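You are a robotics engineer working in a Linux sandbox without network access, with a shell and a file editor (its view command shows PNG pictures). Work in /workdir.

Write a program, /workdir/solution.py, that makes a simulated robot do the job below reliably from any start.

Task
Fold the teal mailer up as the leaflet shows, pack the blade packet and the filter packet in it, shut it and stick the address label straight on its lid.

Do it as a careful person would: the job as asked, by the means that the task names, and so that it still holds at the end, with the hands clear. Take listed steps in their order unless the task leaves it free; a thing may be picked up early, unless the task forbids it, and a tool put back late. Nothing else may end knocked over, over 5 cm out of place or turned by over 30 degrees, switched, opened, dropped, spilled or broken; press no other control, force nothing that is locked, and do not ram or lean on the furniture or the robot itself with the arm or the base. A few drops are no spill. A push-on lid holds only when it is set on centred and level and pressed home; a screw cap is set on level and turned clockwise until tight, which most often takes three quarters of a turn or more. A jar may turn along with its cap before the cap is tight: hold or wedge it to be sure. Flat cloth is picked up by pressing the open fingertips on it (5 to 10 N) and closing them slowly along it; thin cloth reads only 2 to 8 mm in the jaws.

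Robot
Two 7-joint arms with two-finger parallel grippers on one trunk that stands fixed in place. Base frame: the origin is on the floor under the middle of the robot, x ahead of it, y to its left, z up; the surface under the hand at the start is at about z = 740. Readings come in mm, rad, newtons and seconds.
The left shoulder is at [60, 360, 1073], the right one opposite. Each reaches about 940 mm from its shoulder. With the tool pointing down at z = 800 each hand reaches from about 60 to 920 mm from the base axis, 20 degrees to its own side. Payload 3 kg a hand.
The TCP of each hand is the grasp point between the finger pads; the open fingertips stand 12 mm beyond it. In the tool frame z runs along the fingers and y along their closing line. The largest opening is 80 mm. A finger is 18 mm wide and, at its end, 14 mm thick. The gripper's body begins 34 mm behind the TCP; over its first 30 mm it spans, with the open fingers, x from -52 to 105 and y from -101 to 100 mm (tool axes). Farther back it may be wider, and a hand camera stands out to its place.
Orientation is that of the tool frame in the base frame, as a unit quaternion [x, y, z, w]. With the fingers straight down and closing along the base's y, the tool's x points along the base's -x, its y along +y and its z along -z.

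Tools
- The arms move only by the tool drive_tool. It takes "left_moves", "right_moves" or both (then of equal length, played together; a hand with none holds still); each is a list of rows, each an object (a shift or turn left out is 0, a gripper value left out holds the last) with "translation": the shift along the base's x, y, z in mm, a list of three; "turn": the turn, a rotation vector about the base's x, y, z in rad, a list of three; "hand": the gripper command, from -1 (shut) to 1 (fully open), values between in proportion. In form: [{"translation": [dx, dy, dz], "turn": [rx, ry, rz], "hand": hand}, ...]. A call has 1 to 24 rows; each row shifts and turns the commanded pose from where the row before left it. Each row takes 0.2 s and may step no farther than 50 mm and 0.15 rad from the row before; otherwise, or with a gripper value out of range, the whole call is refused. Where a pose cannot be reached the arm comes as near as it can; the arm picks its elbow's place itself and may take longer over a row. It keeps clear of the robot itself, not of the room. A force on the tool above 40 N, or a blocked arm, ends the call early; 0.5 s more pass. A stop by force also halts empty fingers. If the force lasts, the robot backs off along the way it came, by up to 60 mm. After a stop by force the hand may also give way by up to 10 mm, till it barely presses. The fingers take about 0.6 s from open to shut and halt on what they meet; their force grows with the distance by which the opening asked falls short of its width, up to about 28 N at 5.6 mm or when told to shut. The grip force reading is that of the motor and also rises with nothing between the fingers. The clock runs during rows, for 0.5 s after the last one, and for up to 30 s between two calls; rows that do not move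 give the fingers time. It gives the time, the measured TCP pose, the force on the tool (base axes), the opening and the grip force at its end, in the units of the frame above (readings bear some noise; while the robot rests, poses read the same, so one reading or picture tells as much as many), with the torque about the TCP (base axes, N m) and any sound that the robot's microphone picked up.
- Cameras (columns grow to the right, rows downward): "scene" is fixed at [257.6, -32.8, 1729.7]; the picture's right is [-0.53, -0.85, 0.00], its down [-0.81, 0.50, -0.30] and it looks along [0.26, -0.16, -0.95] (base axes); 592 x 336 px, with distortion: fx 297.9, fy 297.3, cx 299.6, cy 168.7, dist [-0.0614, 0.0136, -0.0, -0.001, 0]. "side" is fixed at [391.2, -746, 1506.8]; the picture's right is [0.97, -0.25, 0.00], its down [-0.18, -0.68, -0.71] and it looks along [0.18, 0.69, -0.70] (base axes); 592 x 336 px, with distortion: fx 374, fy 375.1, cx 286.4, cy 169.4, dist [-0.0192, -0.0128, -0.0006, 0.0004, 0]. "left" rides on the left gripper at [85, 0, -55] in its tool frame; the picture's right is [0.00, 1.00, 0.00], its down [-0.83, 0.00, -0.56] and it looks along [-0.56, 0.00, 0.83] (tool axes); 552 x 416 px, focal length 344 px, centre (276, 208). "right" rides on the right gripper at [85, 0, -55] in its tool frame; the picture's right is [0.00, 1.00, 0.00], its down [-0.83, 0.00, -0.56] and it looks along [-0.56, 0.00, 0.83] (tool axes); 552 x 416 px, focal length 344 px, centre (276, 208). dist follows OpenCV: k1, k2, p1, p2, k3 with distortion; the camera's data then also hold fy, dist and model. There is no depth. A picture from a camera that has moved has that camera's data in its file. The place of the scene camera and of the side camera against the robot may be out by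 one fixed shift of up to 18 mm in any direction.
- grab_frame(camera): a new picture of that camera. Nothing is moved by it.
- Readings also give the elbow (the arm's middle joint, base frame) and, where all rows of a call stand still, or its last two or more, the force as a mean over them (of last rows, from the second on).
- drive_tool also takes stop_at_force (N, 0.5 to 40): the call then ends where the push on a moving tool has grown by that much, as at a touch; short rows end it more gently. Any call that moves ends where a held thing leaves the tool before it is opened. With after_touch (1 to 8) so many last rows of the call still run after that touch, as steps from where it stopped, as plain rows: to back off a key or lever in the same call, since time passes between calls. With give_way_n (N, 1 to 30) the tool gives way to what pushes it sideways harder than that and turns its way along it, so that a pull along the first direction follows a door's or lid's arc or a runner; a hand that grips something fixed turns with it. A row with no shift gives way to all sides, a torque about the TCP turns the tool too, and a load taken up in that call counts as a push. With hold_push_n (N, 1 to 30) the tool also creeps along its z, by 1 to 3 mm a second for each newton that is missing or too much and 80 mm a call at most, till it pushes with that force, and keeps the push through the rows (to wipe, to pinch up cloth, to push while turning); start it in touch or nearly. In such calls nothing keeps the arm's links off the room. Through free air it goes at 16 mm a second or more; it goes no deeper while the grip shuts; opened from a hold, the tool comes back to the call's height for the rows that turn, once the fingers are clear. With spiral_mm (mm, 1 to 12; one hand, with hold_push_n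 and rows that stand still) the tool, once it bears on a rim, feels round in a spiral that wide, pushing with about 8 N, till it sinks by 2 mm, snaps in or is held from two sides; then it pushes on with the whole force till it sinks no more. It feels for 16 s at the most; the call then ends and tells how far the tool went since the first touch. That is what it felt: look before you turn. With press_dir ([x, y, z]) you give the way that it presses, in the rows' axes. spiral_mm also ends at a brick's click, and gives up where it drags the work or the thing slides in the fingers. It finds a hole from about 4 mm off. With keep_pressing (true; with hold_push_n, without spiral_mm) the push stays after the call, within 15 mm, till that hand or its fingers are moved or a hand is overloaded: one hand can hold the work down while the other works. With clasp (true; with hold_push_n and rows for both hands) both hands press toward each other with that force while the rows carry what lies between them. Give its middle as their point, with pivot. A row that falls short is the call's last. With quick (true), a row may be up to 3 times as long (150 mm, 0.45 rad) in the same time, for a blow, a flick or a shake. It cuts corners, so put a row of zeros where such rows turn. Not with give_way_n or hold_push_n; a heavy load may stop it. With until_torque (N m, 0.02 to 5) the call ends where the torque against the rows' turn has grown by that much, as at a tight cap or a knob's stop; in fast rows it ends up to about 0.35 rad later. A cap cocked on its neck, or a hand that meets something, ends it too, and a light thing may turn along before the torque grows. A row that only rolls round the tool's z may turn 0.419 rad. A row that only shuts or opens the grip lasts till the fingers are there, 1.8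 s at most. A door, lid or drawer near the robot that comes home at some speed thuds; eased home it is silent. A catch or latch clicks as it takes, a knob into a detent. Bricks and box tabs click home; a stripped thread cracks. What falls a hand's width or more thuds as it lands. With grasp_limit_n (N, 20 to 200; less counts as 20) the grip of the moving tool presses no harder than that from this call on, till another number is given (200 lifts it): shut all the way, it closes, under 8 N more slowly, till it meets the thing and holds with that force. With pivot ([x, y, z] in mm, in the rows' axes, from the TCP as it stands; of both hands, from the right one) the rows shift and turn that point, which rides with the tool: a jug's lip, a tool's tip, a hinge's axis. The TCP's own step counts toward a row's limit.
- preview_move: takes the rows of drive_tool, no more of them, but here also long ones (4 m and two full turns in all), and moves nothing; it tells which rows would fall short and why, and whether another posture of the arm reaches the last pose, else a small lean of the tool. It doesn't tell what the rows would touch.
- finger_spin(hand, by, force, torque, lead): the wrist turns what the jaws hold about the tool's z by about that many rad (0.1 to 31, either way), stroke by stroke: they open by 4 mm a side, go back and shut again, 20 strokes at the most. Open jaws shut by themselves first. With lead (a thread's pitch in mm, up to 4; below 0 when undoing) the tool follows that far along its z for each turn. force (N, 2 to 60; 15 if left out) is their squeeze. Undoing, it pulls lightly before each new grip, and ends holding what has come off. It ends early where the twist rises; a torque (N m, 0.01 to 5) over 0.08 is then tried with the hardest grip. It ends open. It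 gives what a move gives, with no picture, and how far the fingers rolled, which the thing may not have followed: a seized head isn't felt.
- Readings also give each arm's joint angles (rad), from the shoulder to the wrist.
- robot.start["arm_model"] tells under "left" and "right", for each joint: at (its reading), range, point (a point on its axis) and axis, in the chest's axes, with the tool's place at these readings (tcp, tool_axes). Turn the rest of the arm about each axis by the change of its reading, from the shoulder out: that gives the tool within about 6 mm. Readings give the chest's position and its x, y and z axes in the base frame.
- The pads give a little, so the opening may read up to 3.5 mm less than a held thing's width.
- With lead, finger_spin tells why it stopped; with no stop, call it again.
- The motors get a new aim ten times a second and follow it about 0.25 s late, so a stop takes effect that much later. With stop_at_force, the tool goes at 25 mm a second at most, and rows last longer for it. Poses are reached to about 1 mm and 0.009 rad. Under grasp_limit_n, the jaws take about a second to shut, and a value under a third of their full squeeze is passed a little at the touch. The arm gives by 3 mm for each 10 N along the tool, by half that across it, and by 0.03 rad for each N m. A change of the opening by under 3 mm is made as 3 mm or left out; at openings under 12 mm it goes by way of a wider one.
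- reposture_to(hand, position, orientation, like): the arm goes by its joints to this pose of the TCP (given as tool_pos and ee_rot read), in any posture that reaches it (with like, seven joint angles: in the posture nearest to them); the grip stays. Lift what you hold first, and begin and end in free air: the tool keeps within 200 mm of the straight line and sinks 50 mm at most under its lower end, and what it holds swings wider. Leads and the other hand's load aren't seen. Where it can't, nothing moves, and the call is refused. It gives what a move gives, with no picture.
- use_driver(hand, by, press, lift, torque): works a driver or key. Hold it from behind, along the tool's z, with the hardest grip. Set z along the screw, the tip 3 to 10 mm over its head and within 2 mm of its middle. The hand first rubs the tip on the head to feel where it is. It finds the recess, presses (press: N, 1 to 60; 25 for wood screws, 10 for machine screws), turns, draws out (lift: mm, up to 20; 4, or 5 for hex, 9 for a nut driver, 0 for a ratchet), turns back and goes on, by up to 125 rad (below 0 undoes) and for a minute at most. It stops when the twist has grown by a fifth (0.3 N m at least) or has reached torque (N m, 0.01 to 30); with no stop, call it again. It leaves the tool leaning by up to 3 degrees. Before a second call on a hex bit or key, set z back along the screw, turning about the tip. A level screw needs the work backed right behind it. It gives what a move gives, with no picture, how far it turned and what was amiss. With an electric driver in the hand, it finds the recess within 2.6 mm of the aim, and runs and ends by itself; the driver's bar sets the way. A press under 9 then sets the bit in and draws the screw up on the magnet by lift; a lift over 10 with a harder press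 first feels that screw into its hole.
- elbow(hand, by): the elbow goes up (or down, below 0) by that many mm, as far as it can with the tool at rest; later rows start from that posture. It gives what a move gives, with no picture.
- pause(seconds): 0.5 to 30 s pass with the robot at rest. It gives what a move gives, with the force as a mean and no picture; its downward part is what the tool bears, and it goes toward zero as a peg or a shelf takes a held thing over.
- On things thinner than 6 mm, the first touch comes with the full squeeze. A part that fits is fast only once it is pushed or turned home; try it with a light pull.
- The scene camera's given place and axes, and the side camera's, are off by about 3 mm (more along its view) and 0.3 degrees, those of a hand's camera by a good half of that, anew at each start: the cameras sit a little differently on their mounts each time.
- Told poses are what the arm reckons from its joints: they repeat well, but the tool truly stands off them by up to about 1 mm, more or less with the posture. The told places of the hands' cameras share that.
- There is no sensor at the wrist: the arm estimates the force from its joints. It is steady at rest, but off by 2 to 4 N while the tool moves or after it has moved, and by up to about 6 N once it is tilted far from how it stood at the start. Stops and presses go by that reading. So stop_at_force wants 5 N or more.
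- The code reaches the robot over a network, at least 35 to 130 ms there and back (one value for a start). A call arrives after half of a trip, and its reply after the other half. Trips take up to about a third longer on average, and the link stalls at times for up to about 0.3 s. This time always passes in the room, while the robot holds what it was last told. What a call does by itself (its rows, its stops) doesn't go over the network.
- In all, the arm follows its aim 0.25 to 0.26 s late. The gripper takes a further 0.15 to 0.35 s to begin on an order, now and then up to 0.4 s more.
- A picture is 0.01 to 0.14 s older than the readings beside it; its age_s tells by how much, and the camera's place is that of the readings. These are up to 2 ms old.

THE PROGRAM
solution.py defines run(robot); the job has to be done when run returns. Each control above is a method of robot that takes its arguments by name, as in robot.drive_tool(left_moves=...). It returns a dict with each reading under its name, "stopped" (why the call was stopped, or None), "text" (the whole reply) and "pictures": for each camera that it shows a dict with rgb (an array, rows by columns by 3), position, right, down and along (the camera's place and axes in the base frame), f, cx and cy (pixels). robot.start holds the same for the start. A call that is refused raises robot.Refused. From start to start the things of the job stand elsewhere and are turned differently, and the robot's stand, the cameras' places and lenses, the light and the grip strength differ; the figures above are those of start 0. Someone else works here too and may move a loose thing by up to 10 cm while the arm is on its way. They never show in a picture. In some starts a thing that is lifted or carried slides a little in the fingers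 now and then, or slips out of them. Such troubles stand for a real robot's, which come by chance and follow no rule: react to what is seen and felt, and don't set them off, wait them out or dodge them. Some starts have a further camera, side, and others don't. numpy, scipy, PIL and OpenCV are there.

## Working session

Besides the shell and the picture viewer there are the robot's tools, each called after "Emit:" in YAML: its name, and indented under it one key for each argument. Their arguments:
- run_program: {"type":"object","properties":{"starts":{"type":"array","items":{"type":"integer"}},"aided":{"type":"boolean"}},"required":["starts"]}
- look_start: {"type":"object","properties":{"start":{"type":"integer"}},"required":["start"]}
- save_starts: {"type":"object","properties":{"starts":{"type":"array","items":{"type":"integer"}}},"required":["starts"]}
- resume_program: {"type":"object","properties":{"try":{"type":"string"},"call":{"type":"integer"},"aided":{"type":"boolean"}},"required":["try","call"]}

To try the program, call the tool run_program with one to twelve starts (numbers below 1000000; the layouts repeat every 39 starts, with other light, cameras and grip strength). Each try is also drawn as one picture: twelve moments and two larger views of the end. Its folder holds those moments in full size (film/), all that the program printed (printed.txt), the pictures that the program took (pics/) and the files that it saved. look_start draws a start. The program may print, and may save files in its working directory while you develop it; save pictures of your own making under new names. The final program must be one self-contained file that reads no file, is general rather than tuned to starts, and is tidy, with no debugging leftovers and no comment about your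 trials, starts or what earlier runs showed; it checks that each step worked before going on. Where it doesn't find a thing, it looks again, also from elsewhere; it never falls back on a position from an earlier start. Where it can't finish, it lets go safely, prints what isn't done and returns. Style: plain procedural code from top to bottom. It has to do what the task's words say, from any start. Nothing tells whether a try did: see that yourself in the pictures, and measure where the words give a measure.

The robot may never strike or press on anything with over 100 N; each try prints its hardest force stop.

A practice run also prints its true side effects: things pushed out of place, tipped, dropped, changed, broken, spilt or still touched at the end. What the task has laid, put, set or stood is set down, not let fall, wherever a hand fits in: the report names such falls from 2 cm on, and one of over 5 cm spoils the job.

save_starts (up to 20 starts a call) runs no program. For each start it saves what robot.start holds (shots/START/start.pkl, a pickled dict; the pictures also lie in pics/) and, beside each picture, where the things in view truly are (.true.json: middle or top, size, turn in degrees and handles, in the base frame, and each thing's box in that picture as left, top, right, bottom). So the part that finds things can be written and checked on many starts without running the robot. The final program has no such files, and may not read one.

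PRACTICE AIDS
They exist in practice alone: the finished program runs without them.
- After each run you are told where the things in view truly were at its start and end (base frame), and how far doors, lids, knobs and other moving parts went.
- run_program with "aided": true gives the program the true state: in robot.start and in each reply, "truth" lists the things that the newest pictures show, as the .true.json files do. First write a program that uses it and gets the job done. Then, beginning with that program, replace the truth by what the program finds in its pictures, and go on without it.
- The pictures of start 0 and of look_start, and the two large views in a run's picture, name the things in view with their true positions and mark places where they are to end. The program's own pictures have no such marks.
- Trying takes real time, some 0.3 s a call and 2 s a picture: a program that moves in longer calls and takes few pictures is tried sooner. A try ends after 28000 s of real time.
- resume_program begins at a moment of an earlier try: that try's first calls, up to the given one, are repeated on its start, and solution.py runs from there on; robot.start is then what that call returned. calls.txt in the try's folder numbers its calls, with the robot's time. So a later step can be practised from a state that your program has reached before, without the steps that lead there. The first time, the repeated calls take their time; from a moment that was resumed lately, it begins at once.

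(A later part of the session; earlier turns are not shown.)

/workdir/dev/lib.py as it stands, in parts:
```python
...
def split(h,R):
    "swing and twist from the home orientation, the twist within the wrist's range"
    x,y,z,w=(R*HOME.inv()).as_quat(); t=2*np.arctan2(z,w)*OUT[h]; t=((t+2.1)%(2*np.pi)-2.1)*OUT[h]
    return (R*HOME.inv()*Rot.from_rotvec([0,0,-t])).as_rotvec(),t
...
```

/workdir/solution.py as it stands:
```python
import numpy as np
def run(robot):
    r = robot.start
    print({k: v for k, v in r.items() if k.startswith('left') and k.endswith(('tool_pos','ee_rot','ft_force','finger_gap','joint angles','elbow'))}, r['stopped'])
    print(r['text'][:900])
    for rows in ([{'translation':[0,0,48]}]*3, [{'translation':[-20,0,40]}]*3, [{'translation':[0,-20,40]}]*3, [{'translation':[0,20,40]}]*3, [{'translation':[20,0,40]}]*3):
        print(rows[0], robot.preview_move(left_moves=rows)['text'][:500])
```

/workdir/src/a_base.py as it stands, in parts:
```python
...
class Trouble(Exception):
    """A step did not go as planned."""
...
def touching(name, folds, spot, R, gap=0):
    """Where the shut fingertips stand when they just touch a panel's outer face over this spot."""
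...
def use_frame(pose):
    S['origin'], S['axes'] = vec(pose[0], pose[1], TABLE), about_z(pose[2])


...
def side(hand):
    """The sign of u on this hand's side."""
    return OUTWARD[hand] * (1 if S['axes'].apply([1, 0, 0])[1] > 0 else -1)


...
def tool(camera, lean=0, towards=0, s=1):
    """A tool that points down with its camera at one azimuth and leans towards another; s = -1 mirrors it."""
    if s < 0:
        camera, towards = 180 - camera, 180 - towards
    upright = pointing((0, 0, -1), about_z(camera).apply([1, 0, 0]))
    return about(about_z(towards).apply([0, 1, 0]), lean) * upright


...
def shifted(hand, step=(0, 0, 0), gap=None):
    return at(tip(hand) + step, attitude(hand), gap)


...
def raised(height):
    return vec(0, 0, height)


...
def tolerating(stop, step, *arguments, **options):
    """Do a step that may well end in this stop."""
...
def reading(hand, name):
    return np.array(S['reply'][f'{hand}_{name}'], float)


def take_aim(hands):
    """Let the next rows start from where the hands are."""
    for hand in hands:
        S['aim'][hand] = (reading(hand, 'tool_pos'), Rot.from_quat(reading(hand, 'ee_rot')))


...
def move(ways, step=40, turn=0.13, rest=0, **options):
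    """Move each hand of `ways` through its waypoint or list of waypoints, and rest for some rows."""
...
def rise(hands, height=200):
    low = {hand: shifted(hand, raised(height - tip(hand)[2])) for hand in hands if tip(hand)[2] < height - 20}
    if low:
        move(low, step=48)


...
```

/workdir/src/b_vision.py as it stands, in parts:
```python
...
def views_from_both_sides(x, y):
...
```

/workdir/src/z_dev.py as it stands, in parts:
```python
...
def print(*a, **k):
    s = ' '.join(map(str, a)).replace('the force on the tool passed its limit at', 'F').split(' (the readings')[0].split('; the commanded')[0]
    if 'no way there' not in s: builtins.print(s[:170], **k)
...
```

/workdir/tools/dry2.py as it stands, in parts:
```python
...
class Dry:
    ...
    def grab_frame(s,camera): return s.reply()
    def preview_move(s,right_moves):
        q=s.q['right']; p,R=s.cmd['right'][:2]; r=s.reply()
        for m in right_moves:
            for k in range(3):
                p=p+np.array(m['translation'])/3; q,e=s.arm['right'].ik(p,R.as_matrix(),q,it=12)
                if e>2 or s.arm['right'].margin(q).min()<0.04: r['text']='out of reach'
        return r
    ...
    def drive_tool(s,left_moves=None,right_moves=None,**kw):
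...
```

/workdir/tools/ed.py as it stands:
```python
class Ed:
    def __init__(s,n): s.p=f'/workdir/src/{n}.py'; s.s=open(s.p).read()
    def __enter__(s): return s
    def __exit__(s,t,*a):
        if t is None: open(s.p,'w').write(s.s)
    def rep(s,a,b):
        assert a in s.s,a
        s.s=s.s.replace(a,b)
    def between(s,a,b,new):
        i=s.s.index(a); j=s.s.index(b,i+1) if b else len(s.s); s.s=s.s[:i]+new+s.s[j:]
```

Emit:
resume_program:
  try: "092_start962"
  call: 43

```text
start 962: the program ran to its end; ended at 72 s after 5 calls; force stops 0; side effects: none; picture: runs/093_start962/film.png
truly, at the start (base frame, mm): teal mailer middle [433.0, -33.0, 741.0], turned -86.0 degrees; blade packet middle [571.0, 187.0, 748.0], turned 8.0 degrees; teal mailer inside top [437.0, -32.0, 743.0], turned -86.0 degrees; filter packet middle [383.0, 232.0, 748.0], turned -21.0 degrees; address label middle [570.0, -335.0, 815.0], turned -83.0 degrees; label feeder middle [615.0, -330.0, 777.0], turned -83.0 degrees; teal mailer right inner wall middle [448.0, -214.0, 741.0], turned to 0.0 degrees (shut 90.0, open 0.0); teal mailer right back ear middle [523.0, -135.0, 741.0], turned to 0.0 degrees (shut 90.0, open 0.0); teal mailer right wall top middle [445.0, -182.0, 741.0], turned to 0.0 degrees (shut 90.0, open 0.0); teal mailer right lid wing middle [606.0, -118.0, 741.0], turned to 0.0 degrees (shut 90.0, open 0.0); teal mailer right outer wall middle [443.0, -150.0, 741.0], turned to -0.0 degrees (shut 90.0, open 0.0); yellow charging plug middle [574.0, 331.0, 746.0], turned -90.0 degrees; red charging lead middle [453.0, 355.0, 743.0]; yellow charging plug middle [574.0, 379.0, 746.0], turned -90.0 degrees; teal mailer right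 front ear middle [361.0, -147.0, 741.0], turned to -0.0 degrees (shut 90.0, open 0.0); mailer leaflet middle [826.0, -103.0, 885.0], turned -89.0 degrees
truly, at the end (base frame, mm): teal mailer middle [433.0, -33.0, 741.0], turned -86.0 degrees; blade packet middle [496.0, 251.0, 748.0], turned 0.0 degrees; teal mailer inside top [437.0, -32.0, 743.0], turned -86.0 degrees; filter packet middle [615.0, 254.0, 748.0], turned 0.0 degrees; address label middle [570.0, -335.0, 815.0], turned -83.0 degrees; yellow charging plug middle [574.0, 331.0, 746.0], turned -90.0 degrees; yellow charging plug middle [574.0, 379.0, 746.0], turned -90.0 degrees; teal mailer left lid wing middle [590.0, 78.0, 741.0], turned to 0.0 degrees (shut 90.0, open 0.0); yellow charging plug middle [574.0, 439.0, 746.0], turned -90.0 degrees; red charging lead middle [453.0, 355.0, 743.0]; teal mailer left back ear middle [506.0, 82.0, 741.0], turned to 0.0 degrees (shut 90.0, open 0.0); teal mailer left inner wall middle [419.0, 148.0, 741.0], turned to 0.0 degrees (shut 90.0, open 0.0); yellow charging plug middle [574.0, 487.0, 746.0], turned -90.0 degrees; teal mailer left wall top middle [422.0, 117.0, 741.0], turned to 0.0 degrees (shut 90.0, open 0.0); teal mailer left outer wall middle [424.0, 85.0, 741.0], turned to -0.0 degrees (shut 90.0, open 0.0); label feeder middle [615.0, -330.0, 777.0], turned -83.0 degrees
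truly, parts that move: teal mailer right inner wall turns from 90 (shut) to 0 (open) degrees: 0 at the start, 0 to 0 on the way, 0 at the end; teal mailer right back ear turns from 90 (shut) to 0 (open) degrees: 0 at the start, 0 to 0 on the way, 0 at the end; teal mailer right wall top turns from 90 (shut) to 0 (open) degrees: 0 at the start, 0 to 0 on the way, 0 at the end; teal mailer right lid wing turns from 90 (shut) to 0 (open) degrees: 0 at the start, 0 to 0 on the way, 0 at the end; teal mailer right outer wall turns from 90 (shut) to 0 (open) degrees: -0 at the start, -0 to -0 on the way, -0 at the end; teal mailer right front ear turns from 90 (shut) to 0 (open) degrees: -0 at the start, -0 to -0 on the way, -0 at the end; teal mailer back wall turns from 90 (shut) to 0 (open) degrees: -0 at the start, -0 to -0 on the way, -0 at the end; teal mailer lid turns from 90 (shut) to 0 (open) degrees: -0 at the start, -0 to -0 on the way, -0 at the end
{'left_tool_pos': [612.7, 254.6, 892.9], 'left_ee_rot': [-0.001, 0.987, 0.0, 0.159], 'left_ft_force': [0.0, -0.1, 0.5], 'left_finger_gap': 80.1, 'left_joint angles': [0.136, 0.552, 0.14, 1.73, 2.864, -0.571, -2.684], 'left_elbow': [291.1, 316.8, 1300.1]} None
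time: 71.1
left_tool_pos: [612.7, 254.6, 892.9]
left_ee_rot: [-0.001, 0.987, 0.0, 0.159]
left_ft_force: [0.0, -0.1, 0.5]
left_ft_torque: [-0.05, 0.05, 0.03]
left_finger_gap: 80.1
left_finger_force: 0.0
left_joint angles: [0.136, 0.552, 0.14, 1.73, 2.864, -0.571, -2.684]
left_elbow: [291.1, 316.8, 1300.1]
left hand out of reach, approached as far as the arm can: row 1 (row 1: joint 5, 6 at its end (1 is at the shoulder); short by 20.0 mm and 0.0 rad)
right_tool_pos: [559.8, -240.2, 1061.9]
right_ee_rot: [-0.706, 0.708, 0.001, 0.003]
right_ft_force: [0.0, 0.7, -0.2]
right_ft_torque: [-0.04, 0.05, 0.03]
right_finger_gap: 80.1
right_finger_force: 0.0
right_joint angles: [-0.583, -0.129, 0.796, 2.199, 0.112, 1.035, -1.417]
right_elbow: [106.1, -320.1, 1394.0]
left joints allow a turn about the tool's z of: [1.047, -4.712]
chest position: [-0.2, -0.0, 1073.1]
chest axes: [[1.0, 0.0, 0.0001], [
{'translation': [0, 0, 48]} left hand would fall short: row 1, 2, 3 (row 1: joint 5, 6 at its end (1 is at the shoulder); short by 38.0 mm and 0.017 rad; another posture of the arm reaches the last pose)
{'translation': [-20, 0, 40]} left hand would fall short: row 1, 2, 3 (row 1: joint 5, 6 at its end (1 is at the shoulder); short by 23.0 mm and 0.017 rad; another posture of the arm reaches the last pose)
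{'translation': [0, -20, 40]} left hand would fall short: row 1, 2, 3 (row 1: joint 5, 6 at its end (1 is at the shoulder); short by 35.0 mm and 0.017 rad; another posture of the arm reaches the last pose)
{'translation': [0, 20, 40]} left hand would fall short: row 1, 2, 3 (row 1: joint 5, 6 at its end (1 is at the shoulder); short by 34.0 mm and 0.017 rad; another posture of the arm reaches the last pose)
{'translation': [20, 0, 40]} left hand would fall short: row 1, 2, 3 (row 1: joint 5, 6 at its end (1 is at the shoulder); short by 40.0 mm and 0.0 rad; another posture of the arm reaches the last pose)
```

```bash
cd /workdir && PYTHONPATH=tools python - <<'E'
from ed import Ed
with Ed('a_base') as e:
    e.rep("""def rise(hands, height=200):
    low = {hand: shifted(hand, raised(height - tip(hand)[2])) for hand in hands if tip(hand)[2] < height - 20}
    if low:
        move(low, step=48)
""", """def rise(hands, height=200):
    \"\"\"Take low hands straight up; one whose wrist comes to its end may stay lower, if it is in free air.\"\"\"
    low = {hand: shifted(hand, raised(height - tip(hand)[2])) for hand in hands if tip(hand)[2] < height - 20}
    if low:
        tolerating('out of reach', move, low, step=48)
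    if min(tip(hand)[2] for hand in hands) < 60:
        raise Trouble('a hand cannot get clear of the work')
""")
E
tools/mkfinal; cat >> solution.py <<'E'


def run(robot):
    S.update(robot=robot, reply=robot.start, aim={}, pressing=set(), clicks=0, pose={}, hoped={}, dabbed=False,
             folds=dict.fromkeys(FOLDS, 0.0), balance=dict.fromkeys(HANDS, np.ones(3, np.float32)))
    take_aim(HANDS); use_frame((433, -33, -86))
    views_from_both_sides(478, -30)
    print(reading('left', 'tool_pos'), reading('left', 'joint angles'), S['reply']['time'])
E
grep -n "rise(" src/*.py | grep -v "def rise" | cut -c1-120; for r in 092_start939 092_start958 092_start947; do echo $r; python - $r <<'E'
import sys
L=[l.split() for l in open('/workdir/runs/%s/calls.txt'%sys.argv[1])]
s=''.join({'drive_tool':'d','reposture_to':'R','grab_frame':'g','pause':'P'}.get(l[3],'?') for l in L)
import re
for m in re.finditer('ggRdRd+',s): print(m.start()+1, m.group(), [ (L[i][0], round(float(L[i][1])-float(L[i-1][1]),1)) for i in range(m.start()+5,m.end())][:9]) if m.start()<200 else 0
E
done
```

```text
unused: ['run'] dups: set()
long: [] lines 1880 triple blanks 0
unbound: set()
src/a_base.py:335:    rise([hand])
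src/a_base.py:389:            rise([hand])
src/b_vision.py:115:    rise(HANDS)
src/d_run.py:16:                rise(HANDS)
092_start939
71 ggRdRdddddddddddd [('76', 1.1), ('77', 1.2), ('78', 1.7), ('79', 1.8), ('80', 2.5), ('81', 3.1), ('82', 2.5), ('83', 1.4), ('84', 1.5)]
114 ggRdRdddddddd [('119', 1.1), ('120', 1.2), ('121', 1.7), ('122', 1.8), ('123', 2.6), ('124', 3.0), ('125', 3.6), ('126', 2.8)]
150 ggRdRddddddd [('155', 1.4), ('156', 1.3), ('157', 1.7), ('158', 1.8), ('159', 2.5), ('160', 2.9), ('161', 3.6)]
169 ggRdRddddddddd [('174', 1.1), ('175', 1.6), ('176', 2.1), ('177', 2.1), ('178', 2.4), ('179', 2.5), ('180', 1.4), ('181', 2.2), ('182', 2.2)]
192 ggRdRddddddddd [('197', 1.6), ('198', 1.6), ('199', 2.4), ('200', 2.1), ('201', 2.5), ('202', 2.6), ('203', 1.3), ('204', 2.2), ('205', 2.2)]
092_start958
67 ggRdRddddddddddd [('72', 1.1), ('73', 1.2), ('74', 1.7), ('75', 1.8), ('76', 2.6), ('77', 1.0), ('78', 1.4), ('79', 1.3), ('80', 1.2)]
109 ggRdRdddddddd [('114', 1.2), ('115', 1.2), ('116', 1.7), ('117', 1.8), ('118', 2.6), ('119', 3.0), ('120', 3.6), ('121', 2.8)]
145 ggRdRddddddd [('150', 1.2), ('151', 1.2), ('152', 1.7), ('153', 1.8), ('154', 2.6), ('155', 2.8), ('156', 3.7)]
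164 ggRdRddddddddd [('169', 1.3), ('170', 1.6), ('171', 2.5), ('172', 2.0), ('173', 2.4), ('174', 2.5), ('175', 1.4), ('176', 2.2), ('177', 2.2)]
187 ggRdRddddddddd [('192', 1.2), ('193', 1.6), ('194', 2.1), ('195', 2.0), ('196', 2.4), ('197', 2.5), ('198', 1.4), ('199', 2.2), ('200', 2.2)]
092_start947
83 ggRdRddddddd [('88', 1.2), ('89', 1.3), ('90', 1.8), ('91', 1.8), ('92', 2.7), ('93', 2.9), ('94', 3.7)]
118 ggRdRdddddddddddd [('123', 1.2), ('124', 1.2), ('125', 1.9), ('126', 1.8), ('127', 2.6), ('128', 3.1), ('129', 2.6), ('130', 1.4), ('131', 1.7)]
157 ggRdRdddddddd [('162', 2.0), ('163', 1.2), ('164', 2.6), ('165', 1.9), ('166', 2.6), ('167', 3.1), ('168', 3.7), ('169', 2.9)]
193 ggRdRddddddddd [('198', 1.2), ('199', 1.7), ('200', 2.2), ('201', 2.0), ('202', 2.5), ('203', 2.6), ('204', 1.4), ('205', 2.3), ('206', 2.3)]
```

Emit:
resume_program:
  try: "092_start962"
  call: 42

```text
start 962: the program crashed; ended at 70 s after 0 calls; force stops 0; side effects: none; picture: runs/094_start962/film.png
truly, at the start (base frame, mm): teal mailer middle [433.0, -33.0, 741.0], turned -86.0 degrees; blade packet middle [571.0, 187.0, 748.0], turned 8.0 degrees; teal mailer inside top [437.0, -32.0, 743.0], turned -86.0 degrees; filter packet middle [383.0, 232.0, 748.0], turned -21.0 degrees; address label middle [570.0, -335.0, 815.0], turned -83.0 degrees; label feeder middle [615.0, -330.0, 777.0], turned -83.0 degrees; teal mailer right inner wall middle [448.0, -214.0, 741.0], turned to 0.0 degrees (shut 90.0, open 0.0); teal mailer right back ear middle [523.0, -135.0, 741.0], turned to 0.0 degrees (shut 90.0, open 0.0); teal mailer right wall top middle [445.0, -182.0, 741.0], turned to 0.0 degrees (shut 90.0, open 0.0); teal mailer right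 lid wing middle [606.0, -118.0, 741.0], turned to 0.0 degrees (shut 90.0, open 0.0); teal mailer right outer wall middle [443.0, -150.0, 741.0], turned to -0.0 degrees (shut 90.0, open 0.0); yellow charging plug middle [574.0, 331.0, 746.0], turned -90.0 degrees; red charging lead middle [453.0, 355.0, 743.0]; yellow charging plug middle [574.0, 379.0, 746.0], turned -90.0 degrees; teal mailer right front ear middle [361.0, -147.0, 741.0], turned to -0.0 degrees (shut 90.0, open 0.0); mailer leaflet middle [826.0, -103.0, 885.0], turned -89.0 degrees
truly, at the end (base frame, mm): teal mailer middle [433.0, -33.0, 741.0], turned -86.0 degrees; blade packet middle [496.0, 251.0, 748.0], turned 0.0 degrees; teal mailer inside top [437.0, -32.0, 743.0], turned -86.0 degrees; filter packet middle [615.0, 254.0, 748.0], turned 0.0 degrees; address label middle [570.0, -335.0, 815.0], turned -83.0 degrees; yellow charging plug middle [574.0, 331.0, 746.0], turned -90.0 degrees; yellow charging plug middle [574.0, 379.0, 746.0], turned -90.0 degrees; teal mailer left lid wing middle [590.0, 78.0, 741.0], turned to 0.0 degrees (shut 90.0, open 0.0); yellow charging plug middle [574.0, 439.0, 746.0], turned -90.0 degrees; red charging lead middle [453.0, 355.0, 743.0]; teal mailer left back ear middle [506.0, 82.0, 741.0], turned to 0.0 degrees (shut 90.0, open 0.0); teal mailer left inner wall middle [419.0, 148.0, 741.0], turned to 0.0 degrees (shut 90.0, open 0.0); yellow charging plug middle [574.0, 487.0, 746.0], turned -90.0 degrees; teal mailer left wall top middle [422.0, 117.0, 741.0], turned to 0.0 degrees (shut 90.0, open 0.0); teal mailer left outer wall middle [424.0, 85.0, 741.0], turned to -0.0 degrees (shut 90.0, open 0.0); red charging lead middle [453.0, 463.0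, 743.0]
truly, parts that move: teal mailer right inner wall turns from 90 (shut) to 0 (open) degrees: 0 at the start, 0 to 0 on the way, 0 at the end; teal mailer right back ear turns from 90 (shut) to 0 (open) degrees: 0 at the start, 0 to 0 on the way, 0 at the end; teal mailer right wall top turns from 90 (shut) to 0 (open) degrees: 0 at the start, 0 to 0 on the way, 0 at the end; teal mailer right lid wing turns from 90 (shut) to 0 (open) degrees: 0 at the start, 0 to 0 on the way, 0 at the end; teal mailer right outer wall turns from 90 (shut) to 0 (open) degrees: -0 at the start, -0 to -0 on the way, -0 at the end; teal mailer right front ear turns from 90 (shut) to 0 (open) degrees: -0 at the start, -0 to -0 on the way, -0 at the end; teal mailer back wall turns from 90 (shut) to 0 (open) degrees: -0 at the start, -0 to -0 on the way, -0 at the end; teal mailer lid turns from 90 (shut) to 0 (open) degrees: -0 at the start, -0 to -0 on the way, -0 at the end
Traceback (most recent call last):
  File "solution.py", line 1887, in run
    views_from_both_sides(478, -30)
    ~~~~~~~~~~~~~~~~~~~~~^^^^^^^^^^
  File "solution.py", line 803, in views_from_both_sides
    rise(HANDS)
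    ~~~~^^^^^^^
  File "solution.py", line 324, in rise
    tolerating('out of reach', move, low, step=48)
    ~~~~~~~~~~^^^^^^^^^^^^^^^^^^^^^^^^^^^^^^^^^^^^
TypeError: tolerating() got multiple values for argument 'step'
```

```bash
cd /workdir && PYTHONPATH=tools python - <<'E'
from ed import Ed
with Ed('a_base') as e:
    e.rep('''def tolerating(stop, step, *arguments, **options):
    """Do a step that may well end in this stop."""
    try:
        step(*arguments, **options)''', '''def tolerating(stop, action, *arguments, **options):
    """Do something that may well end in this stop."""
    try:
        action(*arguments, **options)''')
E
tools/mkfinal; cat >> solution.py <<'E'


def run(robot):
    S.update(robot=robot, reply=robot.start, aim={}, pressing=set(), clicks=0, pose={}, hoped={}, dabbed=False,
             folds=dict.fromkeys(FOLDS, 0.0), balance=dict.fromkeys(HANDS, np.ones(3, np.float32)))
    take_aim(HANDS); use_frame((433, -33, -86))
    if robot.start['time'] > 100:
        print(robot.start['text'][:1500]); robot.grab_frame(camera='left'); robot.grab_frame(camera='right'); return
    views_from_both_sides(478, -30)
    print(reading('left', 'tool_pos'), reading('left', 'joint angles'), S['reply']['time'])
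E
```

```text
unused: ['run'] dups: set()
long: [] lines 1880 triple blanks 0
unbound: set()
```

Emit:
resume_program:
  try: "092_start962"
  call: 42

```text
start 962: the program ran to its end; ended at 81 s after 7 calls; force stops 0; side effects: none; picture: runs/095_start962/film.png
truly, at the start (base frame, mm): teal mailer middle [433.0, -33.0, 741.0], turned -86.0 degrees; blade packet middle [571.0, 187.0, 748.0], turned 8.0 degrees; teal mailer inside top [437.0, -32.0, 743.0], turned -86.0 degrees; filter packet middle [383.0, 232.0, 748.0], turned -21.0 degrees; address label middle [570.0, -335.0, 815.0], turned -83.0 degrees; label feeder middle [615.0, -330.0, 777.0], turned -83.0 degrees; teal mailer right inner wall middle [448.0, -214.0, 741.0], turned to 0.0 degrees (shut 90.0, open 0.0); teal mailer right back ear middle [523.0, -135.0, 741.0], turned to 0.0 degrees (shut 90.0, open 0.0); teal mailer right wall top middle [445.0, -182.0, 741.0], turned to 0.0 degrees (shut 90.0, open 0.0); teal mailer right lid wing middle [606.0, -118.0, 741.0], turned to 0.0 degrees (shut 90.0, open 0.0); teal mailer right outer wall middle [443.0, -150.0, 741.0], turned to -0.0 degrees (shut 90.0, open 0.0); yellow charging plug middle [574.0, 331.0, 746.0], turned -90.0 degrees; red charging lead middle [453.0, 355.0, 743.0]; yellow charging plug middle [574.0, 379.0, 746.0], turned -90.0 degrees; teal mailer right front ear middle [361.0, -147.0, 741.0], turned to -0.0 degrees (shut 90.0, open 0.0); mailer leaflet middle [826.0, -103.0, 885.0], turned -89.0 degrees
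truly, at the end (base frame, mm): teal mailer middle [433.0, -33.0, 741.0], turned -86.0 degrees; blade packet middle [496.0, 251.0, 748.0], turned 0.0 degrees; teal mailer inside top [437.0, -32.0, 743.0], turned -86.0 degrees; filter packet middle [615.0, 254.0, 748.0], turned 0.0 degrees; address label middle [570.0, -335.0, 815.0], turned -83.0 degrees; label feeder middle [615.0, -330.0, 777.0], turned -83.0 degrees; teal mailer right inner wall middle [448.0, -214.0, 741.0], turned to 0.0 degrees (shut 90.0, open 0.0); teal mailer left inner wall middle [419.0, 148.0, 741.0], turned to 0.0 degrees (shut 90.0, open 0.0); teal mailer right wall top middle [445.0, -182.0, 741.0], turned to 0.0 degrees (shut 90.0, open 0.0); teal mailer left wall top middle [422.0, 117.0, 741.0], turned to 0.0 degrees (shut 90.0, open 0.0); teal mailer right outer wall middle [443.0, -150.0, 741.0], turned to -0.0 degrees (shut 90.0, open 0.0); teal mailer left back ear middle [506.0, 82.0, 741.0], turned to 0.0 degrees (shut 90.0, open 0.0); teal mailer left outer wall middle [424.0, 85.0, 741.0], turned to -0.0 degrees (shut 90.0, open 0.0); teal mailer right back ear middle [523.0, -135.0, 741.0], turned to 0.0 degrees (shut 90.0, open 0.0); yellow charging plug middle [574.0, 331.0, 746.0], turned -90.0 degrees; red charging lead middle [453.0, 355.0, 743.0]
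truly, parts that move: teal mailer right inner wall turns from 90 (shut) to 0 (open) degrees: 0 at the start, 0 to 0 on the way, 0 at the end; teal mailer right back ear turns from 90 (shut) to 0 (open) degrees: 0 at the start, 0 to 0 on the way, 0 at the end; teal mailer right wall top turns from 90 (shut) to 0 (open) degrees: 0 at the start, 0 to 0 on the way, 0 at the end; teal mailer right lid wing turns from 90 (shut) to 0 (open) degrees: 0 at the start, 0 to 0 on the way, 0 at the end; teal mailer right outer wall turns from 90 (shut) to 0 (open) degrees: -0 at the start, -0 to -0 on the way, -0 at the end; teal mailer right front ear turns from 90 (shut) to 0 (open) degrees: -0 at the start, -0 to -0 on the way, -0 at the end; teal mailer left lid wing turns from 90 (shut) to 0 (open) degrees: 0 at the start, 0 to 0 on the way, 0 at the end; teal mailer left back ear turns from 90 (shut) to 0 (open) degrees: 0 at the start, 0 to 0 on the way, 0 at the end
[ 478.1  209.9 1061.8] [-0.279 -0.36   0.59   2.414  0.227  1.045 -1.408] 80.4
```

Emit:
resume_program:
  try: "092_start939"
  call: 82

```text
start 939: the program ran to its end; ended at 129 s after 2 calls; force stops 1, the hardest at 40 N; side effects: spares box is still touched; spares box front is still touched; picture: runs/096_start939/film.png
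truly, at the start (base frame, mm): teal mailer middle [592.0, -120.0, 741.0], turned -88.0 degrees; blade packet middle [707.0, 251.0, 748.0], turned 86.0 degrees; teal mailer inside top [596.0, -120.0, 743.0], turned -88.0 degrees; filter packet middle [643.0, 153.0, 748.0], turned 1.0 degrees; address label middle [622.0, -409.0, 815.0], turned -62.0 degrees; teal mailer left inner wall middle [584.0, 62.0, 741.0], turned to 0.0 degrees (shut 90.0, open 0.0); teal mailer left wall top middle [585.0, 30.0, 741.0], turned to 0.0 degrees (shut 90.0, open 0.0); red charging lead middle [553.0, 355.0, 743.0]; teal mailer right front ear middle [514.0, -232.0, 741.0], turned to -0.0 degrees (shut 90.0, open 0.0); teal mailer left front ear middle [505.0, -15.0, 741.0], turned to -0.0 degrees (shut 90.0, open 0.0); teal mailer right wall top middle [598.0, -269.0, 741.0], turned to 0.0 degrees (shut 90.0, open 0.0); teal mailer right outer wall middle [596.0, -237.0, 741.0], turned to -0.0 degrees (shut 90.0, open 0.0); teal mailer right inner wall middle [599.0, -301.0, 741.0], turned to 0.0 degrees (shut 90.0, open 0.0); teal mailer left outer wall middle [587.0, -2.0, 741.0], turned to -0.0 degrees (shut 90.0, open 0.0); label feeder middle [663.0, -388.0, 777.0], turned -62.0 degrees; yellow charging plug middle [674.0, 331.0, 746.0], turned -90.0 degrees
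truly, at the end (base frame, mm): teal mailer middle [522.0, -59.0, 742.0], turned -92.0 degrees; blade packet middle [707.0, 251.0, 748.0], turned 86.0 degrees; teal mailer inside top [526.0, -59.0, 743.0], turned -92.0 degrees; filter packet middle [622.0, 206.0, 748.0], turned 0.0 degrees; address label middle [622.0, -409.0, 815.0], turned -62.0 degrees; teal mailer front wall middle [462.0, -57.0, 770.0], turned to 76.6 degrees (shut 90.0, open 0.0); teal mailer back wall middle [605.0, -61.0, 741.0], turned to 0.3 degrees (shut 90.0, open 0.0); teal mailer left front ear middle [465.0, 52.0, 769.0], turned to 0.0 degrees (shut 90.0, open 0.0); teal mailer right outer wall middle [519.0, -176.0, 742.0], turned to 0.1 degrees (shut 90.0, open 0.0); teal mailer right back ear middle [601.0, -170.0, 742.0], turned to 0.1 degrees (shut 90.0, open 0.0); teal mailer right front ear middle [459.0, -165.0, 769.0], turned to 0.0 degrees (shut 90.0, open 0.0); teal mailer left outer wall middle [526.0, 59.0, 742.0], turned to 0.1 degrees (shut 90.0, open 0.0); teal mailer left back ear middle [607.0, 48.0, 742.0], turned to 0.1 degrees (shut 90.0, open 0.0); teal mailer lid middle [687.0, -63.0, 742.0], turned to 0.0 degrees (shut 90.0, open 0.0); teal mailer left wall top middle [527.0, 91.0, 742.0], turned to 0.0 degrees (shut 90.0, open 0.0); teal mailer right inner wall middle [517.0, -240.0, 742.0], turned to -0.0 degrees (shut 90.0, open 0.0)
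truly, parts that move: teal mailer left inner wall turns from 90 (shut) to 0 (open) degrees: 0 at the start, 0 to 0 on the way, -0 at the end; teal mailer left wall top turns from 90 (shut) to 0 (open) degrees: 0 at the start, 0 to 0 on the way, 0 at the end; teal mailer right front ear turns from 90 (shut) to 0 (open) degrees: -0 at the start, -0 to -0 on the way, 0 at the end; teal mailer left front ear turns from 90 (shut) to 0 (open) degrees: -0 at the start, -0 to -0 on the way, 0 at the end; teal mailer right wall top turns from 90 (shut) to 0 (open) degrees: 0 at the start, 0 to 0 on the way, -0 at the end; teal mailer right outer wall turns from 90 (shut) to 0 (open) degrees: -0 at the start, -0 to 0.7 on the way, 0.1 at the end; teal mailer right inner wall turns from 90 (shut) to 0 (open) degrees: 0 at the start, 0 to 0 on the way, -0 at the end; teal mailer left outer wall turns from 90 (shut) to 0 (open) degrees: -0 at the start, -0 to 0.4 on the way, 0.1 at the end
time: 128.9
left_tool_pos: [440.7, -28.5, 794.5]
left_ee_rot: [0.928, 0.002, 0.374, 0.001]
left_ft_force: [-2.0, -0.1, 0.5]
left_ft_torque: [0.06, 0.05, 0.05]
left_finger_gap: 0.0
left_finger_force: 29.7
left_joint angles: [1.021, 0.487, -0.161, 2.25, -1.785, 0.513, -0.562]
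left_elbow: [186.2, 178.9, 1314.2]
right_tool_pos: [536.6, -70.1, 758.1]
right_ee_rot: [-0.002, 0.934, 0.0, -0.358]
right_ft_force: [-0.1, 1.2, 2.1]
right_ft_torque: [-0.17, 0.19, 0.19]
right_finger_gap: 79.8
right_finger_force: 0.3
right_joint angles: [-0.035, 1.025, 0.599, 1.532, -0.187, 1.384, 0.588]
right_elbow: [367.0, -324.0, 1178.8]
left joints allow a turn about the tool's z of: [3.142, -2.618]
chest position: [0.3, -0.0, 1072.8]
chest axes: [[1.0, 0.0, -0.0002], [0.0, 1.0, 0.0001], [0.0002, -0.0001, 1.0]]
stops so far: 1, the hardest at 40 N
stopped in row 10 (right hand): the force on the tool passed its limit at 40 N (the readings are from after the stop); the commanded pose is now the measured one
```

```bash
cd /workdir && tools/mkfinal; cp solution.py out/final_097.py; cat >> solution.py <<'E'


def run(robot):
    S.update(robot=robot, reply=robot.start, aim={}, pressing=set(), clicks=0, pose={}, hoped={}, dabbed=False,
             folds=dict.fromkeys(FOLDS, 0.0), balance=dict.fromkeys(HANDS, np.ones(3, np.float32)))
    take_aim(HANDS); use_frame((522, -59, -90))
    hand, panel, e, end = 'left', 'front', -1, -110.3
    u, R = 32 * side(hand), tool(-90 * e, 44, 90 * e)
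    def under(fold):
        return touching(panel, {panel: fold}, (u, end - e * np.interp(fold, (0, 25), (5, 11))), R), R
    S['origin'] = S['origin'] + S['axes'].apply(tip(hand) - under(60)[0]) * (1, 1, 0)
    def probe(n):
        out = []
        for _ in range(n):
            r = robot.preview_move(left_moves=[{}])
            if 'right_ft_force' not in r: r = robot.drive_tool(left_moves=[{}])
            out.append('%.1f:%s z%.1f' % (r['time'], np.round(r['right_ft_force']).astype(int).tolist(), r['right_tool_pos'][2]))
        print(' '.join(out))
    probe(14)
    for folds in np.linspace(60, 137, 13)[1:].reshape(-1, 3):
        move({hand: [at(*under(f)) for f in folds]}, 10)
        print(folds[-1], np.round(reading('left', 'ft_force')), np.round(reading('right', 'ft_force')), reading('right', 'tool_pos'), end=' ')
        probe(5)
E
```

```text
unused: ['run'] dups: set()
long: [] lines 1880 triple blanks 0
unbound: set()
```

Emit:
resume_program:
  try: "092_start939"
  call: 81

```text
start 939: the program ran to its end; ended at 159 s after 72 calls; force stops 0; side effects: spares box is still touched; spares box front is still touched; picture: runs/097_start939/film.png
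truly, at the start (base frame, mm): teal mailer middle [592.0, -120.0, 741.0], turned -88.0 degrees; blade packet middle [707.0, 251.0, 748.0], turned 86.0 degrees; teal mailer inside top [596.0, -120.0, 743.0], turned -88.0 degrees; filter packet middle [643.0, 153.0, 748.0], turned 1.0 degrees; address label middle [622.0, -409.0, 815.0], turned -62.0 degrees; teal mailer left inner wall middle [584.0, 62.0, 741.0], turned to 0.0 degrees (shut 90.0, open 0.0); teal mailer left wall top middle [585.0, 30.0, 741.0], turned to 0.0 degrees (shut 90.0, open 0.0); red charging lead middle [553.0, 355.0, 743.0]; teal mailer right front ear middle [514.0, -232.0, 741.0], turned to -0.0 degrees (shut 90.0, open 0.0); teal mailer left front ear middle [505.0, -15.0, 741.0], turned to -0.0 degrees (shut 90.0, open 0.0); teal mailer right wall top middle [598.0, -269.0, 741.0], turned to 0.0 degrees (shut 90.0, open 0.0); teal mailer right outer wall middle [596.0, -237.0, 741.0], turned to -0.0 degrees (shut 90.0, open 0.0); teal mailer right inner wall middle [599.0, -301.0, 741.0], turned to 0.0 degrees (shut 90.0, open 0.0); teal mailer left outer wall middle [587.0, -2.0, 741.0], turned to -0.0 degrees (shut 90.0, open 0.0); label feeder middle [663.0, -388.0, 777.0], turned -62.0 degrees; yellow charging plug middle [674.0, 331.0, 746.0], turned -90.0 degrees
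truly, at the end (base frame, mm): teal mailer middle [501.0, -57.0, 741.0], turned -90.0 degrees; blade packet middle [707.0, 251.0, 748.0], turned 86.0 degrees; teal mailer inside top [505.0, -57.0, 743.0], turned -90.0 degrees; filter packet middle [622.0, 206.0, 748.0], turned 0.0 degrees; address label middle [622.0, -409.0, 815.0], turned -62.0 degrees; teal mailer front wall middle [466.0, -57.0, 763.0], turned to 132.3 degrees (shut 90.0, open 0.0); teal mailer back wall middle [584.0, -57.0, 742.0], turned to 0.2 degrees (shut 90.0, open 0.0); teal mailer left front ear middle [466.0, 52.0, 762.0], turned to -0.1 degrees (shut 90.0, open 0.0); teal mailer left outer wall middle [501.0, 61.0, 742.0], turned to 0.2 degrees (shut 90.0, open 0.0); teal mailer right back ear middle [583.0, -166.0, 742.0], turned to 0.1 degrees (shut 90.0, open 0.0); teal mailer right outer wall middle [501.0, -174.0, 742.0], turned to 0.2 degrees (shut 90.0, open 0.0); teal mailer right front ear middle [465.0, -165.0, 762.0], turned to -0.2 degrees (shut 90.0, open 0.0); teal mailer lid middle [666.0, -57.0, 742.0], turned to -0.0 degrees (shut 90.0, open 0.0); teal mailer left back ear middle [583.0, 52.0, 742.0], turned to 0.1 degrees (shut 90.0, open 0.0); teal mailer left wall top middle [501.0, 93.0, 742.0], turned to -0.0 degrees (shut 90.0, open 0.0); teal mailer right lid wing middle [666.0, -155.0, 742.0], turned to 0.0 degrees (shut 90.0, open 0.0)
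truly, parts that move: teal mailer left inner wall turns from 90 (shut) to 0 (open) degrees: 0 at the start, 0 to 0 on the way, -0 at the end; teal mailer left wall top turns from 90 (shut) to 0 (open) degrees: 0 at the start, 0 to 0 on the way, -0 at the end; teal mailer right front ear turns from 90 (shut) to 0 (open) degrees: -0 at the start, -0.2 to -0 on the way, -0.2 at the end; teal mailer left front ear turns from 90 (shut) to 0 (open) degrees: -0 at the start, -0.1 to -0 on the way, -0.1 at the end; teal mailer right wall top turns from 90 (shut) to 0 (open) degrees: 0 at the start, 0 to 0 on the way, -0 at the end; teal mailer right outer wall turns from 90 (shut) to 0 (open) degrees: -0 at the start, -0 to 0.7 on the way, 0.2 at the end; teal mailer right inner wall turns from 90 (shut) to 0 (open) degrees: 0 at the start, 0 to 0 on the way, 0 at the end; teal mailer left outer wall turns from 90 (shut) to 0 (open) degrees: -0 at the start, -0 to 0.5 on the way, 0.2 at the end
127.2:[-4, -4, 25] z758.8 128.0:[-4, -3, 25] z758.7 128.8:[-4, -3, 25] z758.7 129.6:[-4, -3, 25] z758.7 130.4:[-4, -2, 24] z758.7 131.2:[-4, -2, 24] z758.6 132.0:[-4, -2, 24] z758.6 132.8:[-4, -2, 24] z758.6 133.6:[-3, -2, 24] z758.5 134.4:[-3, -2, 24] z758.5 135.2:[-3, -2, 23] z758.4 136.0:[-3, -2, 23] z758.3 136.8:[-3, -2, 23] z758.3 137.6:[-3, -1, 23] z758.3
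79.25 [-3.  1. -3.] [-3. -2. 23.] [536.5 -70.2 758.4] 139.6:[-3, -1, 23] z758.2 140.4:[-4, -2, 23] z757.8 141.2:[-3, -2, 23] z757.7 142.0:[-3, -2, 23] z757.7 142.8:[-3, -2, 23] z757.7
98.5 [-5.  1. -2.] [-3. -2. 23.] [536.3 -70.1 757.7] 144.8:[-3, -2, 23] z757.7 145.6:[-3, -1, 23] z757.7 146.4:[-3, -1, 23] z757.7 147.2:[-3, -1, 23] z757.7 148.0:[-3, -1, 23] z757.7
117.75 [-4. -1.  3.] [-3. -1. 23.] [536.5 -70.1 757.7] 149.9:[-2, -1, 23] z757.7 150.8:[-2, -1, 23] z757.7 151.6:[-2, -1, 23] z757.7 152.4:[-2, -1, 23] z757.7 153.2:[-2, -1, 23] z757.7
137.0 [-2. -1.  2.] [-2. -1. 23.] [536.6 -70.  757.7] 155.2:[-2, -1, 23] z757.7 156.0:[-2, -1, 23] z757.7 156.8:[-2, -1, 23] z757.7 157.8:[-2, -1, 23] z757.7 158.6:[-2, -1, 23] z757.7
```

```bash
cd /workdir && tools/mkfinal && cmp solution.py out/final_097.py && diff out/final_092.py solution.py; tail -5 solution.py
```

```text
unused: ['run'] dups: set()
long: [] lines 1880 triple blanks 0
unbound: set()
229,230c229,230
< def tolerating(stop, step, *arguments, **options):
<     """Do a step that may well end in this stop."""
---
> def tolerating(stop, action, *arguments, **options):
>     """Do something that may well end in this stop."""
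232c232
<         step(*arguments, **options)
---
>         action(*arguments, **options)
320a321
>     """Take low hands straight up; one whose wrist comes to its end may stay lower, if it is in free air."""
323c324,326
<         move(low, step=48)
---
>         tolerating('out of reach', move, low, step=48)
>     if min(tip(hand)[2] for hand in hands) < 60:
>         raise Trouble('a hand cannot get clear of the work')
        check_label()
        print('The mailer is folded, packed, shut and labelled.')
    except Trouble as trouble:
        withdraw()
        print(f'Stopped ({trouble}). Not done: {", ".join(todo)}.')
```

Emit:
run_program:
  starts: [1001,976,987,996,998,1000,1004,1006,1008,1011,1012,1013]

```text
start 1001: the program ran to its end; ended at 1068 s after 515 calls; force stops 0; side effects: none; picture: runs/098_start1001/film.png
truly, at the start (base frame, mm): teal mailer middle [433.0, -33.0, 741.0], turned -86.0 degrees; blade packet middle [571.0, 187.0, 748.0], turned 8.0 degrees; teal mailer inside top [437.0, -32.0, 743.0], turned -86.0 degrees; filter packet middle [383.0, 232.0, 748.0], turned -21.0 degrees; address label middle [570.0, -335.0, 815.0], turned -83.0 degrees; label feeder middle [615.0, -330.0, 777.0], turned -83.0 degrees; teal mailer left inner wall middle [419.0, 148.0, 741.0], turned to 0.0 degrees (shut 90.0, open 0.0); red charging lead middle [453.0, 355.0, 743.0]; teal mailer left wall top middle [422.0, 117.0, 741.0], turned to 0.0 degrees (shut 90.0, open 0.0); yellow charging plug middle [574.0, 331.0, 746.0], turned -90.0 degrees; teal mailer left back ear middle [506.0, 82.0, 741.0], turned to 0.0 degrees (shut 90.0, open 0.0); teal mailer left outer wall middle [424.0, 85.0, 741.0], turned to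 -0.0 degrees (shut 90.0, open 0.0); mailer leaflet middle [826.0, -103.0, 885.0], turned -89.0 degrees; teal mailer right lid wing middle [606.0, -118.0, 741.0], turned to 0.0 degrees (shut 90.0, open 0.0); yellow charging plug middle [574.0, 379.0, 746.0], turned -90.0 degrees; teal mailer right back ear middle [523.0, -135.0, 741.0], turned to 0.0 degrees (shut 90.0, open 0.0)
truly, at the end (base frame, mm): teal mailer middle [532.0, -43.0, 741.0], turned 87.0 degrees; blade packet middle [502.0, -39.0, 751.0], turned -92.0 degrees; teal mailer inside top [528.0, -43.0, 743.0], turned 87.0 degrees; filter packet middle [544.0, -42.0, 751.0], turned 87.0 degrees; address label middle [529.0, -25.0, 799.0], turned -93.0 degrees; teal mailer left wall top middle [527.0, -128.0, 800.0], turned to 89.3 degrees (shut 90.0, open 0.0); label feeder middle [615.0, -330.0, 777.0], turned -83.0 degrees; teal mailer right wall top middle [536.0, 42.0, 800.0], turned to 89.1 degrees (shut 90.0, open 0.0); teal mailer left outer wall middle [526.0, -131.0, 771.0], turned to 89.5 degrees (shut 90.0, open 0.0); teal mailer left lid wing middle [526.0, -119.0, 776.0], turned to 91.4 degrees (shut 90.0, open 0.0); teal mailer left inner wall middle [527.0, -124.0, 771.0], turned to 90.0 degrees (shut 90.0, open 0.0); teal mailer left front ear middle [557.0, -130.0, 769.0], turned to 89.5 degrees (shut 90.0, open 0.0); teal mailer right outer wall middle [537.0, 45.0, 771.0], turned to 89.5 degrees (shut 90.0, open 0.0); teal mailer right lid wing middle [535.0, 33.0, 776.0], turned to 91.8 degrees (shut 90.0, open 0.0); teal mailer left back ear middle [497.0, -126.0, 769.0], turned to 89.5 degrees (shut 90.0, open 0.0); teal mailer right inner wall middle [536.0, 38.0, 771.0], turned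 to 90.2 degrees (shut 90.0, open 0.0)
truly, parts that move: teal mailer left inner wall turns from 90 (shut) to 0 (open) degrees: 0 at the start, 0 to 103 on the way, 90 at the end; teal mailer left wall top turns from 90 (shut) to 0 (open) degrees: 0 at the start, 0 to 98.7 on the way, 89.3 at the end; teal mailer left back ear turns from 90 (shut) to 0 (open) degrees: 0 at the start, -0.6 to 135.7 on the way, 89.5 at the end; teal mailer left outer wall turns from 90 (shut) to 0 (open) degrees: -0 at the start, -0 to 90.5 on the way, 89.5 at the end; teal mailer right lid wing turns from 90 (shut) to 0 (open) degrees: 0 at the start, 0 to 154.5 on the way, 91.8 at the end; teal mailer right back ear turns from 90 (shut) to 0 (open) degrees: 0 at the start, -0.6 to 134.5 on the way, 89.5 at the end; teal mailer right inner wall turns from 90 (shut) to 0 (open) degrees: 0 at the start, -0.3 to 105.5 on the way, 90.2 at the end; teal mailer right wall top turns from 90 (shut) to 0 (open) degrees: 0 at the start, -0.3 to 99.1 on the way, 89.1 at the end
The mailer is folded, packed, shut and labelled.

start 976: the program ran to its end; ended at 1165 s after 582 calls; force stops 1, the hardest at 40 N; side effects: none; picture: runs/098_start976/film.png
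truly, at the start (base frame, mm): teal mailer middle [495.0, -83.0, 741.0], turned -85.0 degrees; blade packet middle [776.0, 234.0, 748.0], turned 45.0 degrees; teal mailer inside top [499.0, -83.0, 743.0], turned -85.0 degrees; filter packet middle [784.0, 70.0, 748.0], turned -18.0 degrees; address label middle [674.0, -301.0, 815.0], turned -92.0 degrees; teal mailer right inner wall middle [513.0, -264.0, 741.0], turned to 0.0 degrees (shut 90.0, open 0.0); teal mailer right wall top middle [509.0, -232.0, 741.0], turned to 0.0 degrees (shut 90.0, open 0.0); teal mailer right outer wall middle [506.0, -200.0, 741.0], turned to -0.0 degrees (shut 90.0, open 0.0); teal mailer left inner wall middle [478.0, 98.0, 741.0], turned to 0.0 degrees (shut 90.0, open 0.0); label feeder middle [720.0, -303.0, 777.0], turned -92.0 degrees; teal mailer right back ear middle [587.0, -184.0, 741.0], turned to 0.0 degrees (shut 90.0, open 0.0); teal mailer left wall top middle [481.0, 66.0, 741.0], turned to 0.0 degrees (shut 90.0, open 0.0); teal mailer left back ear middle [566.0, 33.0, 741.0], turned to 0.0 degrees (shut 90.0, open 0.0); red charging lead middle [553.0, 355.0, 743.0]; teal mailer right front ear middle [424.0, -199.0, 741.0], turned to -0.0 degrees (shut 90.0, open 0.0); yellow charging plug middle [674.0, 331.0, 746.0], turned -90.0 degrees
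truly, at the end (base frame, mm): teal mailer middle [535.0, -41.0, 741.0], turned 87.0 degrees; blade packet middle [506.0, -44.0, 751.0], turned -93.0 degrees; teal mailer inside top [531.0, -40.0, 743.0], turned 87.0 degrees; filter packet middle [546.0, -42.0, 751.0], turned 87.0 degrees; address label middle [534.0, -22.0, 799.0], turned -93.0 degrees; teal mailer right wall top middle [540.0, 44.0, 800.0], turned to 88.2 degrees (shut 90.0, open 0.0); teal mailer left wall top middle [530.0, -126.0, 800.0], turned to 89.2 degrees (shut 90.0, open 0.0); teal mailer right outer wall middle [540.0, 48.0, 771.0], turned to 89.5 degrees (shut 90.0, open 0.0); teal mailer left outer wall middle [530.0, -129.0, 771.0], turned to 89.5 degrees (shut 90.0, open 0.0); teal mailer right lid wing middle [538.0, 35.0, 776.0], turned to 93.5 degrees (shut 90.0, open 0.0); teal mailer left lid wing middle [530.0, -117.0, 776.0], turned to 90.7 degrees (shut 90.0, open 0.0); teal mailer right inner wall middle [539.0, 41.0, 771.0], turned to 91.1 degrees (shut 90.0, open 0.0); teal mailer right back ear middle [510.0, 46.0, 769.0], turned to 89.5 degrees (shut 90.0, open 0.0); teal mailer left inner wall middle [530.0, -122.0, 771.0], turned to 90.1 degrees (shut 90.0, open 0.0); teal mailer left front ear middle [561.0, -127.0, 769.0], turned to 89.5 degrees (shut 90.0, open 0.0); teal mailer right front ear middle [570.0, 43.0, 769.0], turned to 89.5 degrees (shut 90.0, open 0.0)
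truly, parts that move: teal mailer right inner wall turns from 90 (shut) to 0 (open) degrees: 0 at the start, -0.2 to 110.4 on the way, 91.1 at the end; teal mailer right wall top turns from 90 (shut) to 0 (open) degrees: 0 at the start, -0.3 to 99.1 on the way, 88.2 at the end; teal mailer right outer wall turns from 90 (shut) to 0 (open) degrees: -0 at the start, -0.7 to 90.4 on the way, 89.5 at the end; teal mailer left inner wall turns from 90 (shut) to 0 (open) degrees: 0 at the start, 0 to 108.7 on the way, 90.1 at the end; teal mailer right back ear turns from 90 (shut) to 0 (open) degrees: 0 at the start, -0.7 to 135.4 on the way, 89.5 at the end; teal mailer left wall top turns from 90 (shut) to 0 (open) degrees: 0 at the start, 0 to 98.9 on the way, 89.2 at the end; teal mailer left back ear turns from 90 (shut) to 0 (open) degrees: 0 at the start, -0.7 to 134.8 on the way, 89.5 at the end; teal mailer right front ear turns from 90 (shut) to 0 (open) degrees: -0 at the start, -58.9 to 150 on the way, 89.5 at the end
Trouble with folding the front: stopped in row 9 (left hand): the force on the tool passed its limit at 40 N (the readings are from after the stop); the commanded pose is now the measured one
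The mailer is folded, packed, shut and labelled.

start 987: the program ran to its end; ended at 983 s after 486 calls; force stops 0; side effects: none; picture: runs/098_start987/film.png
truly, at the start (base frame, mm): teal mailer middle [606.0, -31.0, 741.0], turned -87.0 degrees; blade packet middle [647.0, 283.0, 748.0], turned -179.0 degrees; teal mailer inside top [610.0, -31.0, 743.0], turned -87.0 degrees; filter packet middle [703.0, 160.0, 748.0], turned 64.0 degrees; address label middle [720.0, -355.0, 815.0], turned -81.0 degrees; teal mailer right front ear middle [530.0, -144.0, 741.0], turned to -0.0 degrees (shut 90.0, open 0.0); teal mailer right wall top middle [614.0, -181.0, 741.0], turned to 0.0 degrees (shut 90.0, open 0.0); teal mailer right outer wall middle [612.0, -148.0, 741.0], turned to -0.0 degrees (shut 90.0, open 0.0); teal mailer right inner wall middle [615.0, -212.0, 741.0], turned to 0.0 degrees (shut 90.0, open 0.0); teal mailer right back ear middle [693.0, -135.0, 741.0], turned to 0.0 degrees (shut 90.0, open 0.0); teal mailer front wall middle [523.0, -35.0, 741.0], turned to 0.0 degrees (shut 90.0, open 0.0); teal mailer left inner wall middle [597.0, 150.0, 741.0], turned to 0.0 degrees (shut 90.0, open 0.0); teal mailer left wall top middle [598.0, 119.0, 741.0], turned to 0.0 degrees (shut 90.0, open 0.0); teal mailer back wall middle [689.0, -27.0, 741.0], turned to -0.0 degrees (shut 90.0, open 0.0); red charging lead middle [603.0, 355.0, 743.0]; yellow charging plug middle [724.0, 331.0, 746.0], turned -90.0 degrees
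truly, at the end (base frame, mm): teal mailer middle [538.0, -45.0, 741.0], turned 86.0 degrees; blade packet middle [510.0, -41.0, 751.0], turned 87.0 degrees; teal mailer inside top [534.0, -45.0, 743.0], turned 86.0 degrees; filter packet middle [555.0, -44.0, 751.0], turned -94.0 degrees; address label middle [537.0, -23.0, 799.0], turned -94.0 degrees; teal mailer left wall top middle [531.0, -130.0, 800.0], turned to 89.2 degrees (shut 90.0, open 0.0); teal mailer right wall top middle [544.0, 40.0, 800.0], turned to 89.2 degrees (shut 90.0, open 0.0); teal mailer left outer wall middle [531.0, -133.0, 771.0], turned to 89.5 degrees (shut 90.0, open 0.0); teal mailer left lid wing middle [531.0, -121.0, 776.0], turned to 92.4 degrees (shut 90.0, open 0.0); teal mailer left front ear middle [562.0, -132.0, 769.0], turned to 89.5 degrees (shut 90.0, open 0.0); teal mailer left inner wall middle [532.0, -126.0, 771.0], turned to 90.1 degrees (shut 90.0, open 0.0); teal mailer right outer wall middle [545.0, 43.0, 771.0], turned to 89.5 degrees (shut 90.0, open 0.0); teal mailer right lid wing middle [543.0, 32.0, 776.0], turned to 90.3 degrees (shut 90.0, open 0.0); teal mailer left back ear middle [502.0, -127.0, 769.0], turned to 89.5 degrees (shut 90.0, open 0.0); teal mailer right inner wall middle [544.0, 36.0, 771.0], turned to 90.1 degrees (shut 90.0, open 0.0); teal mailer right back ear middle [515.0, 42.0, 769.0], turned to 89.5 degrees (shut 90.0, open 0.0)
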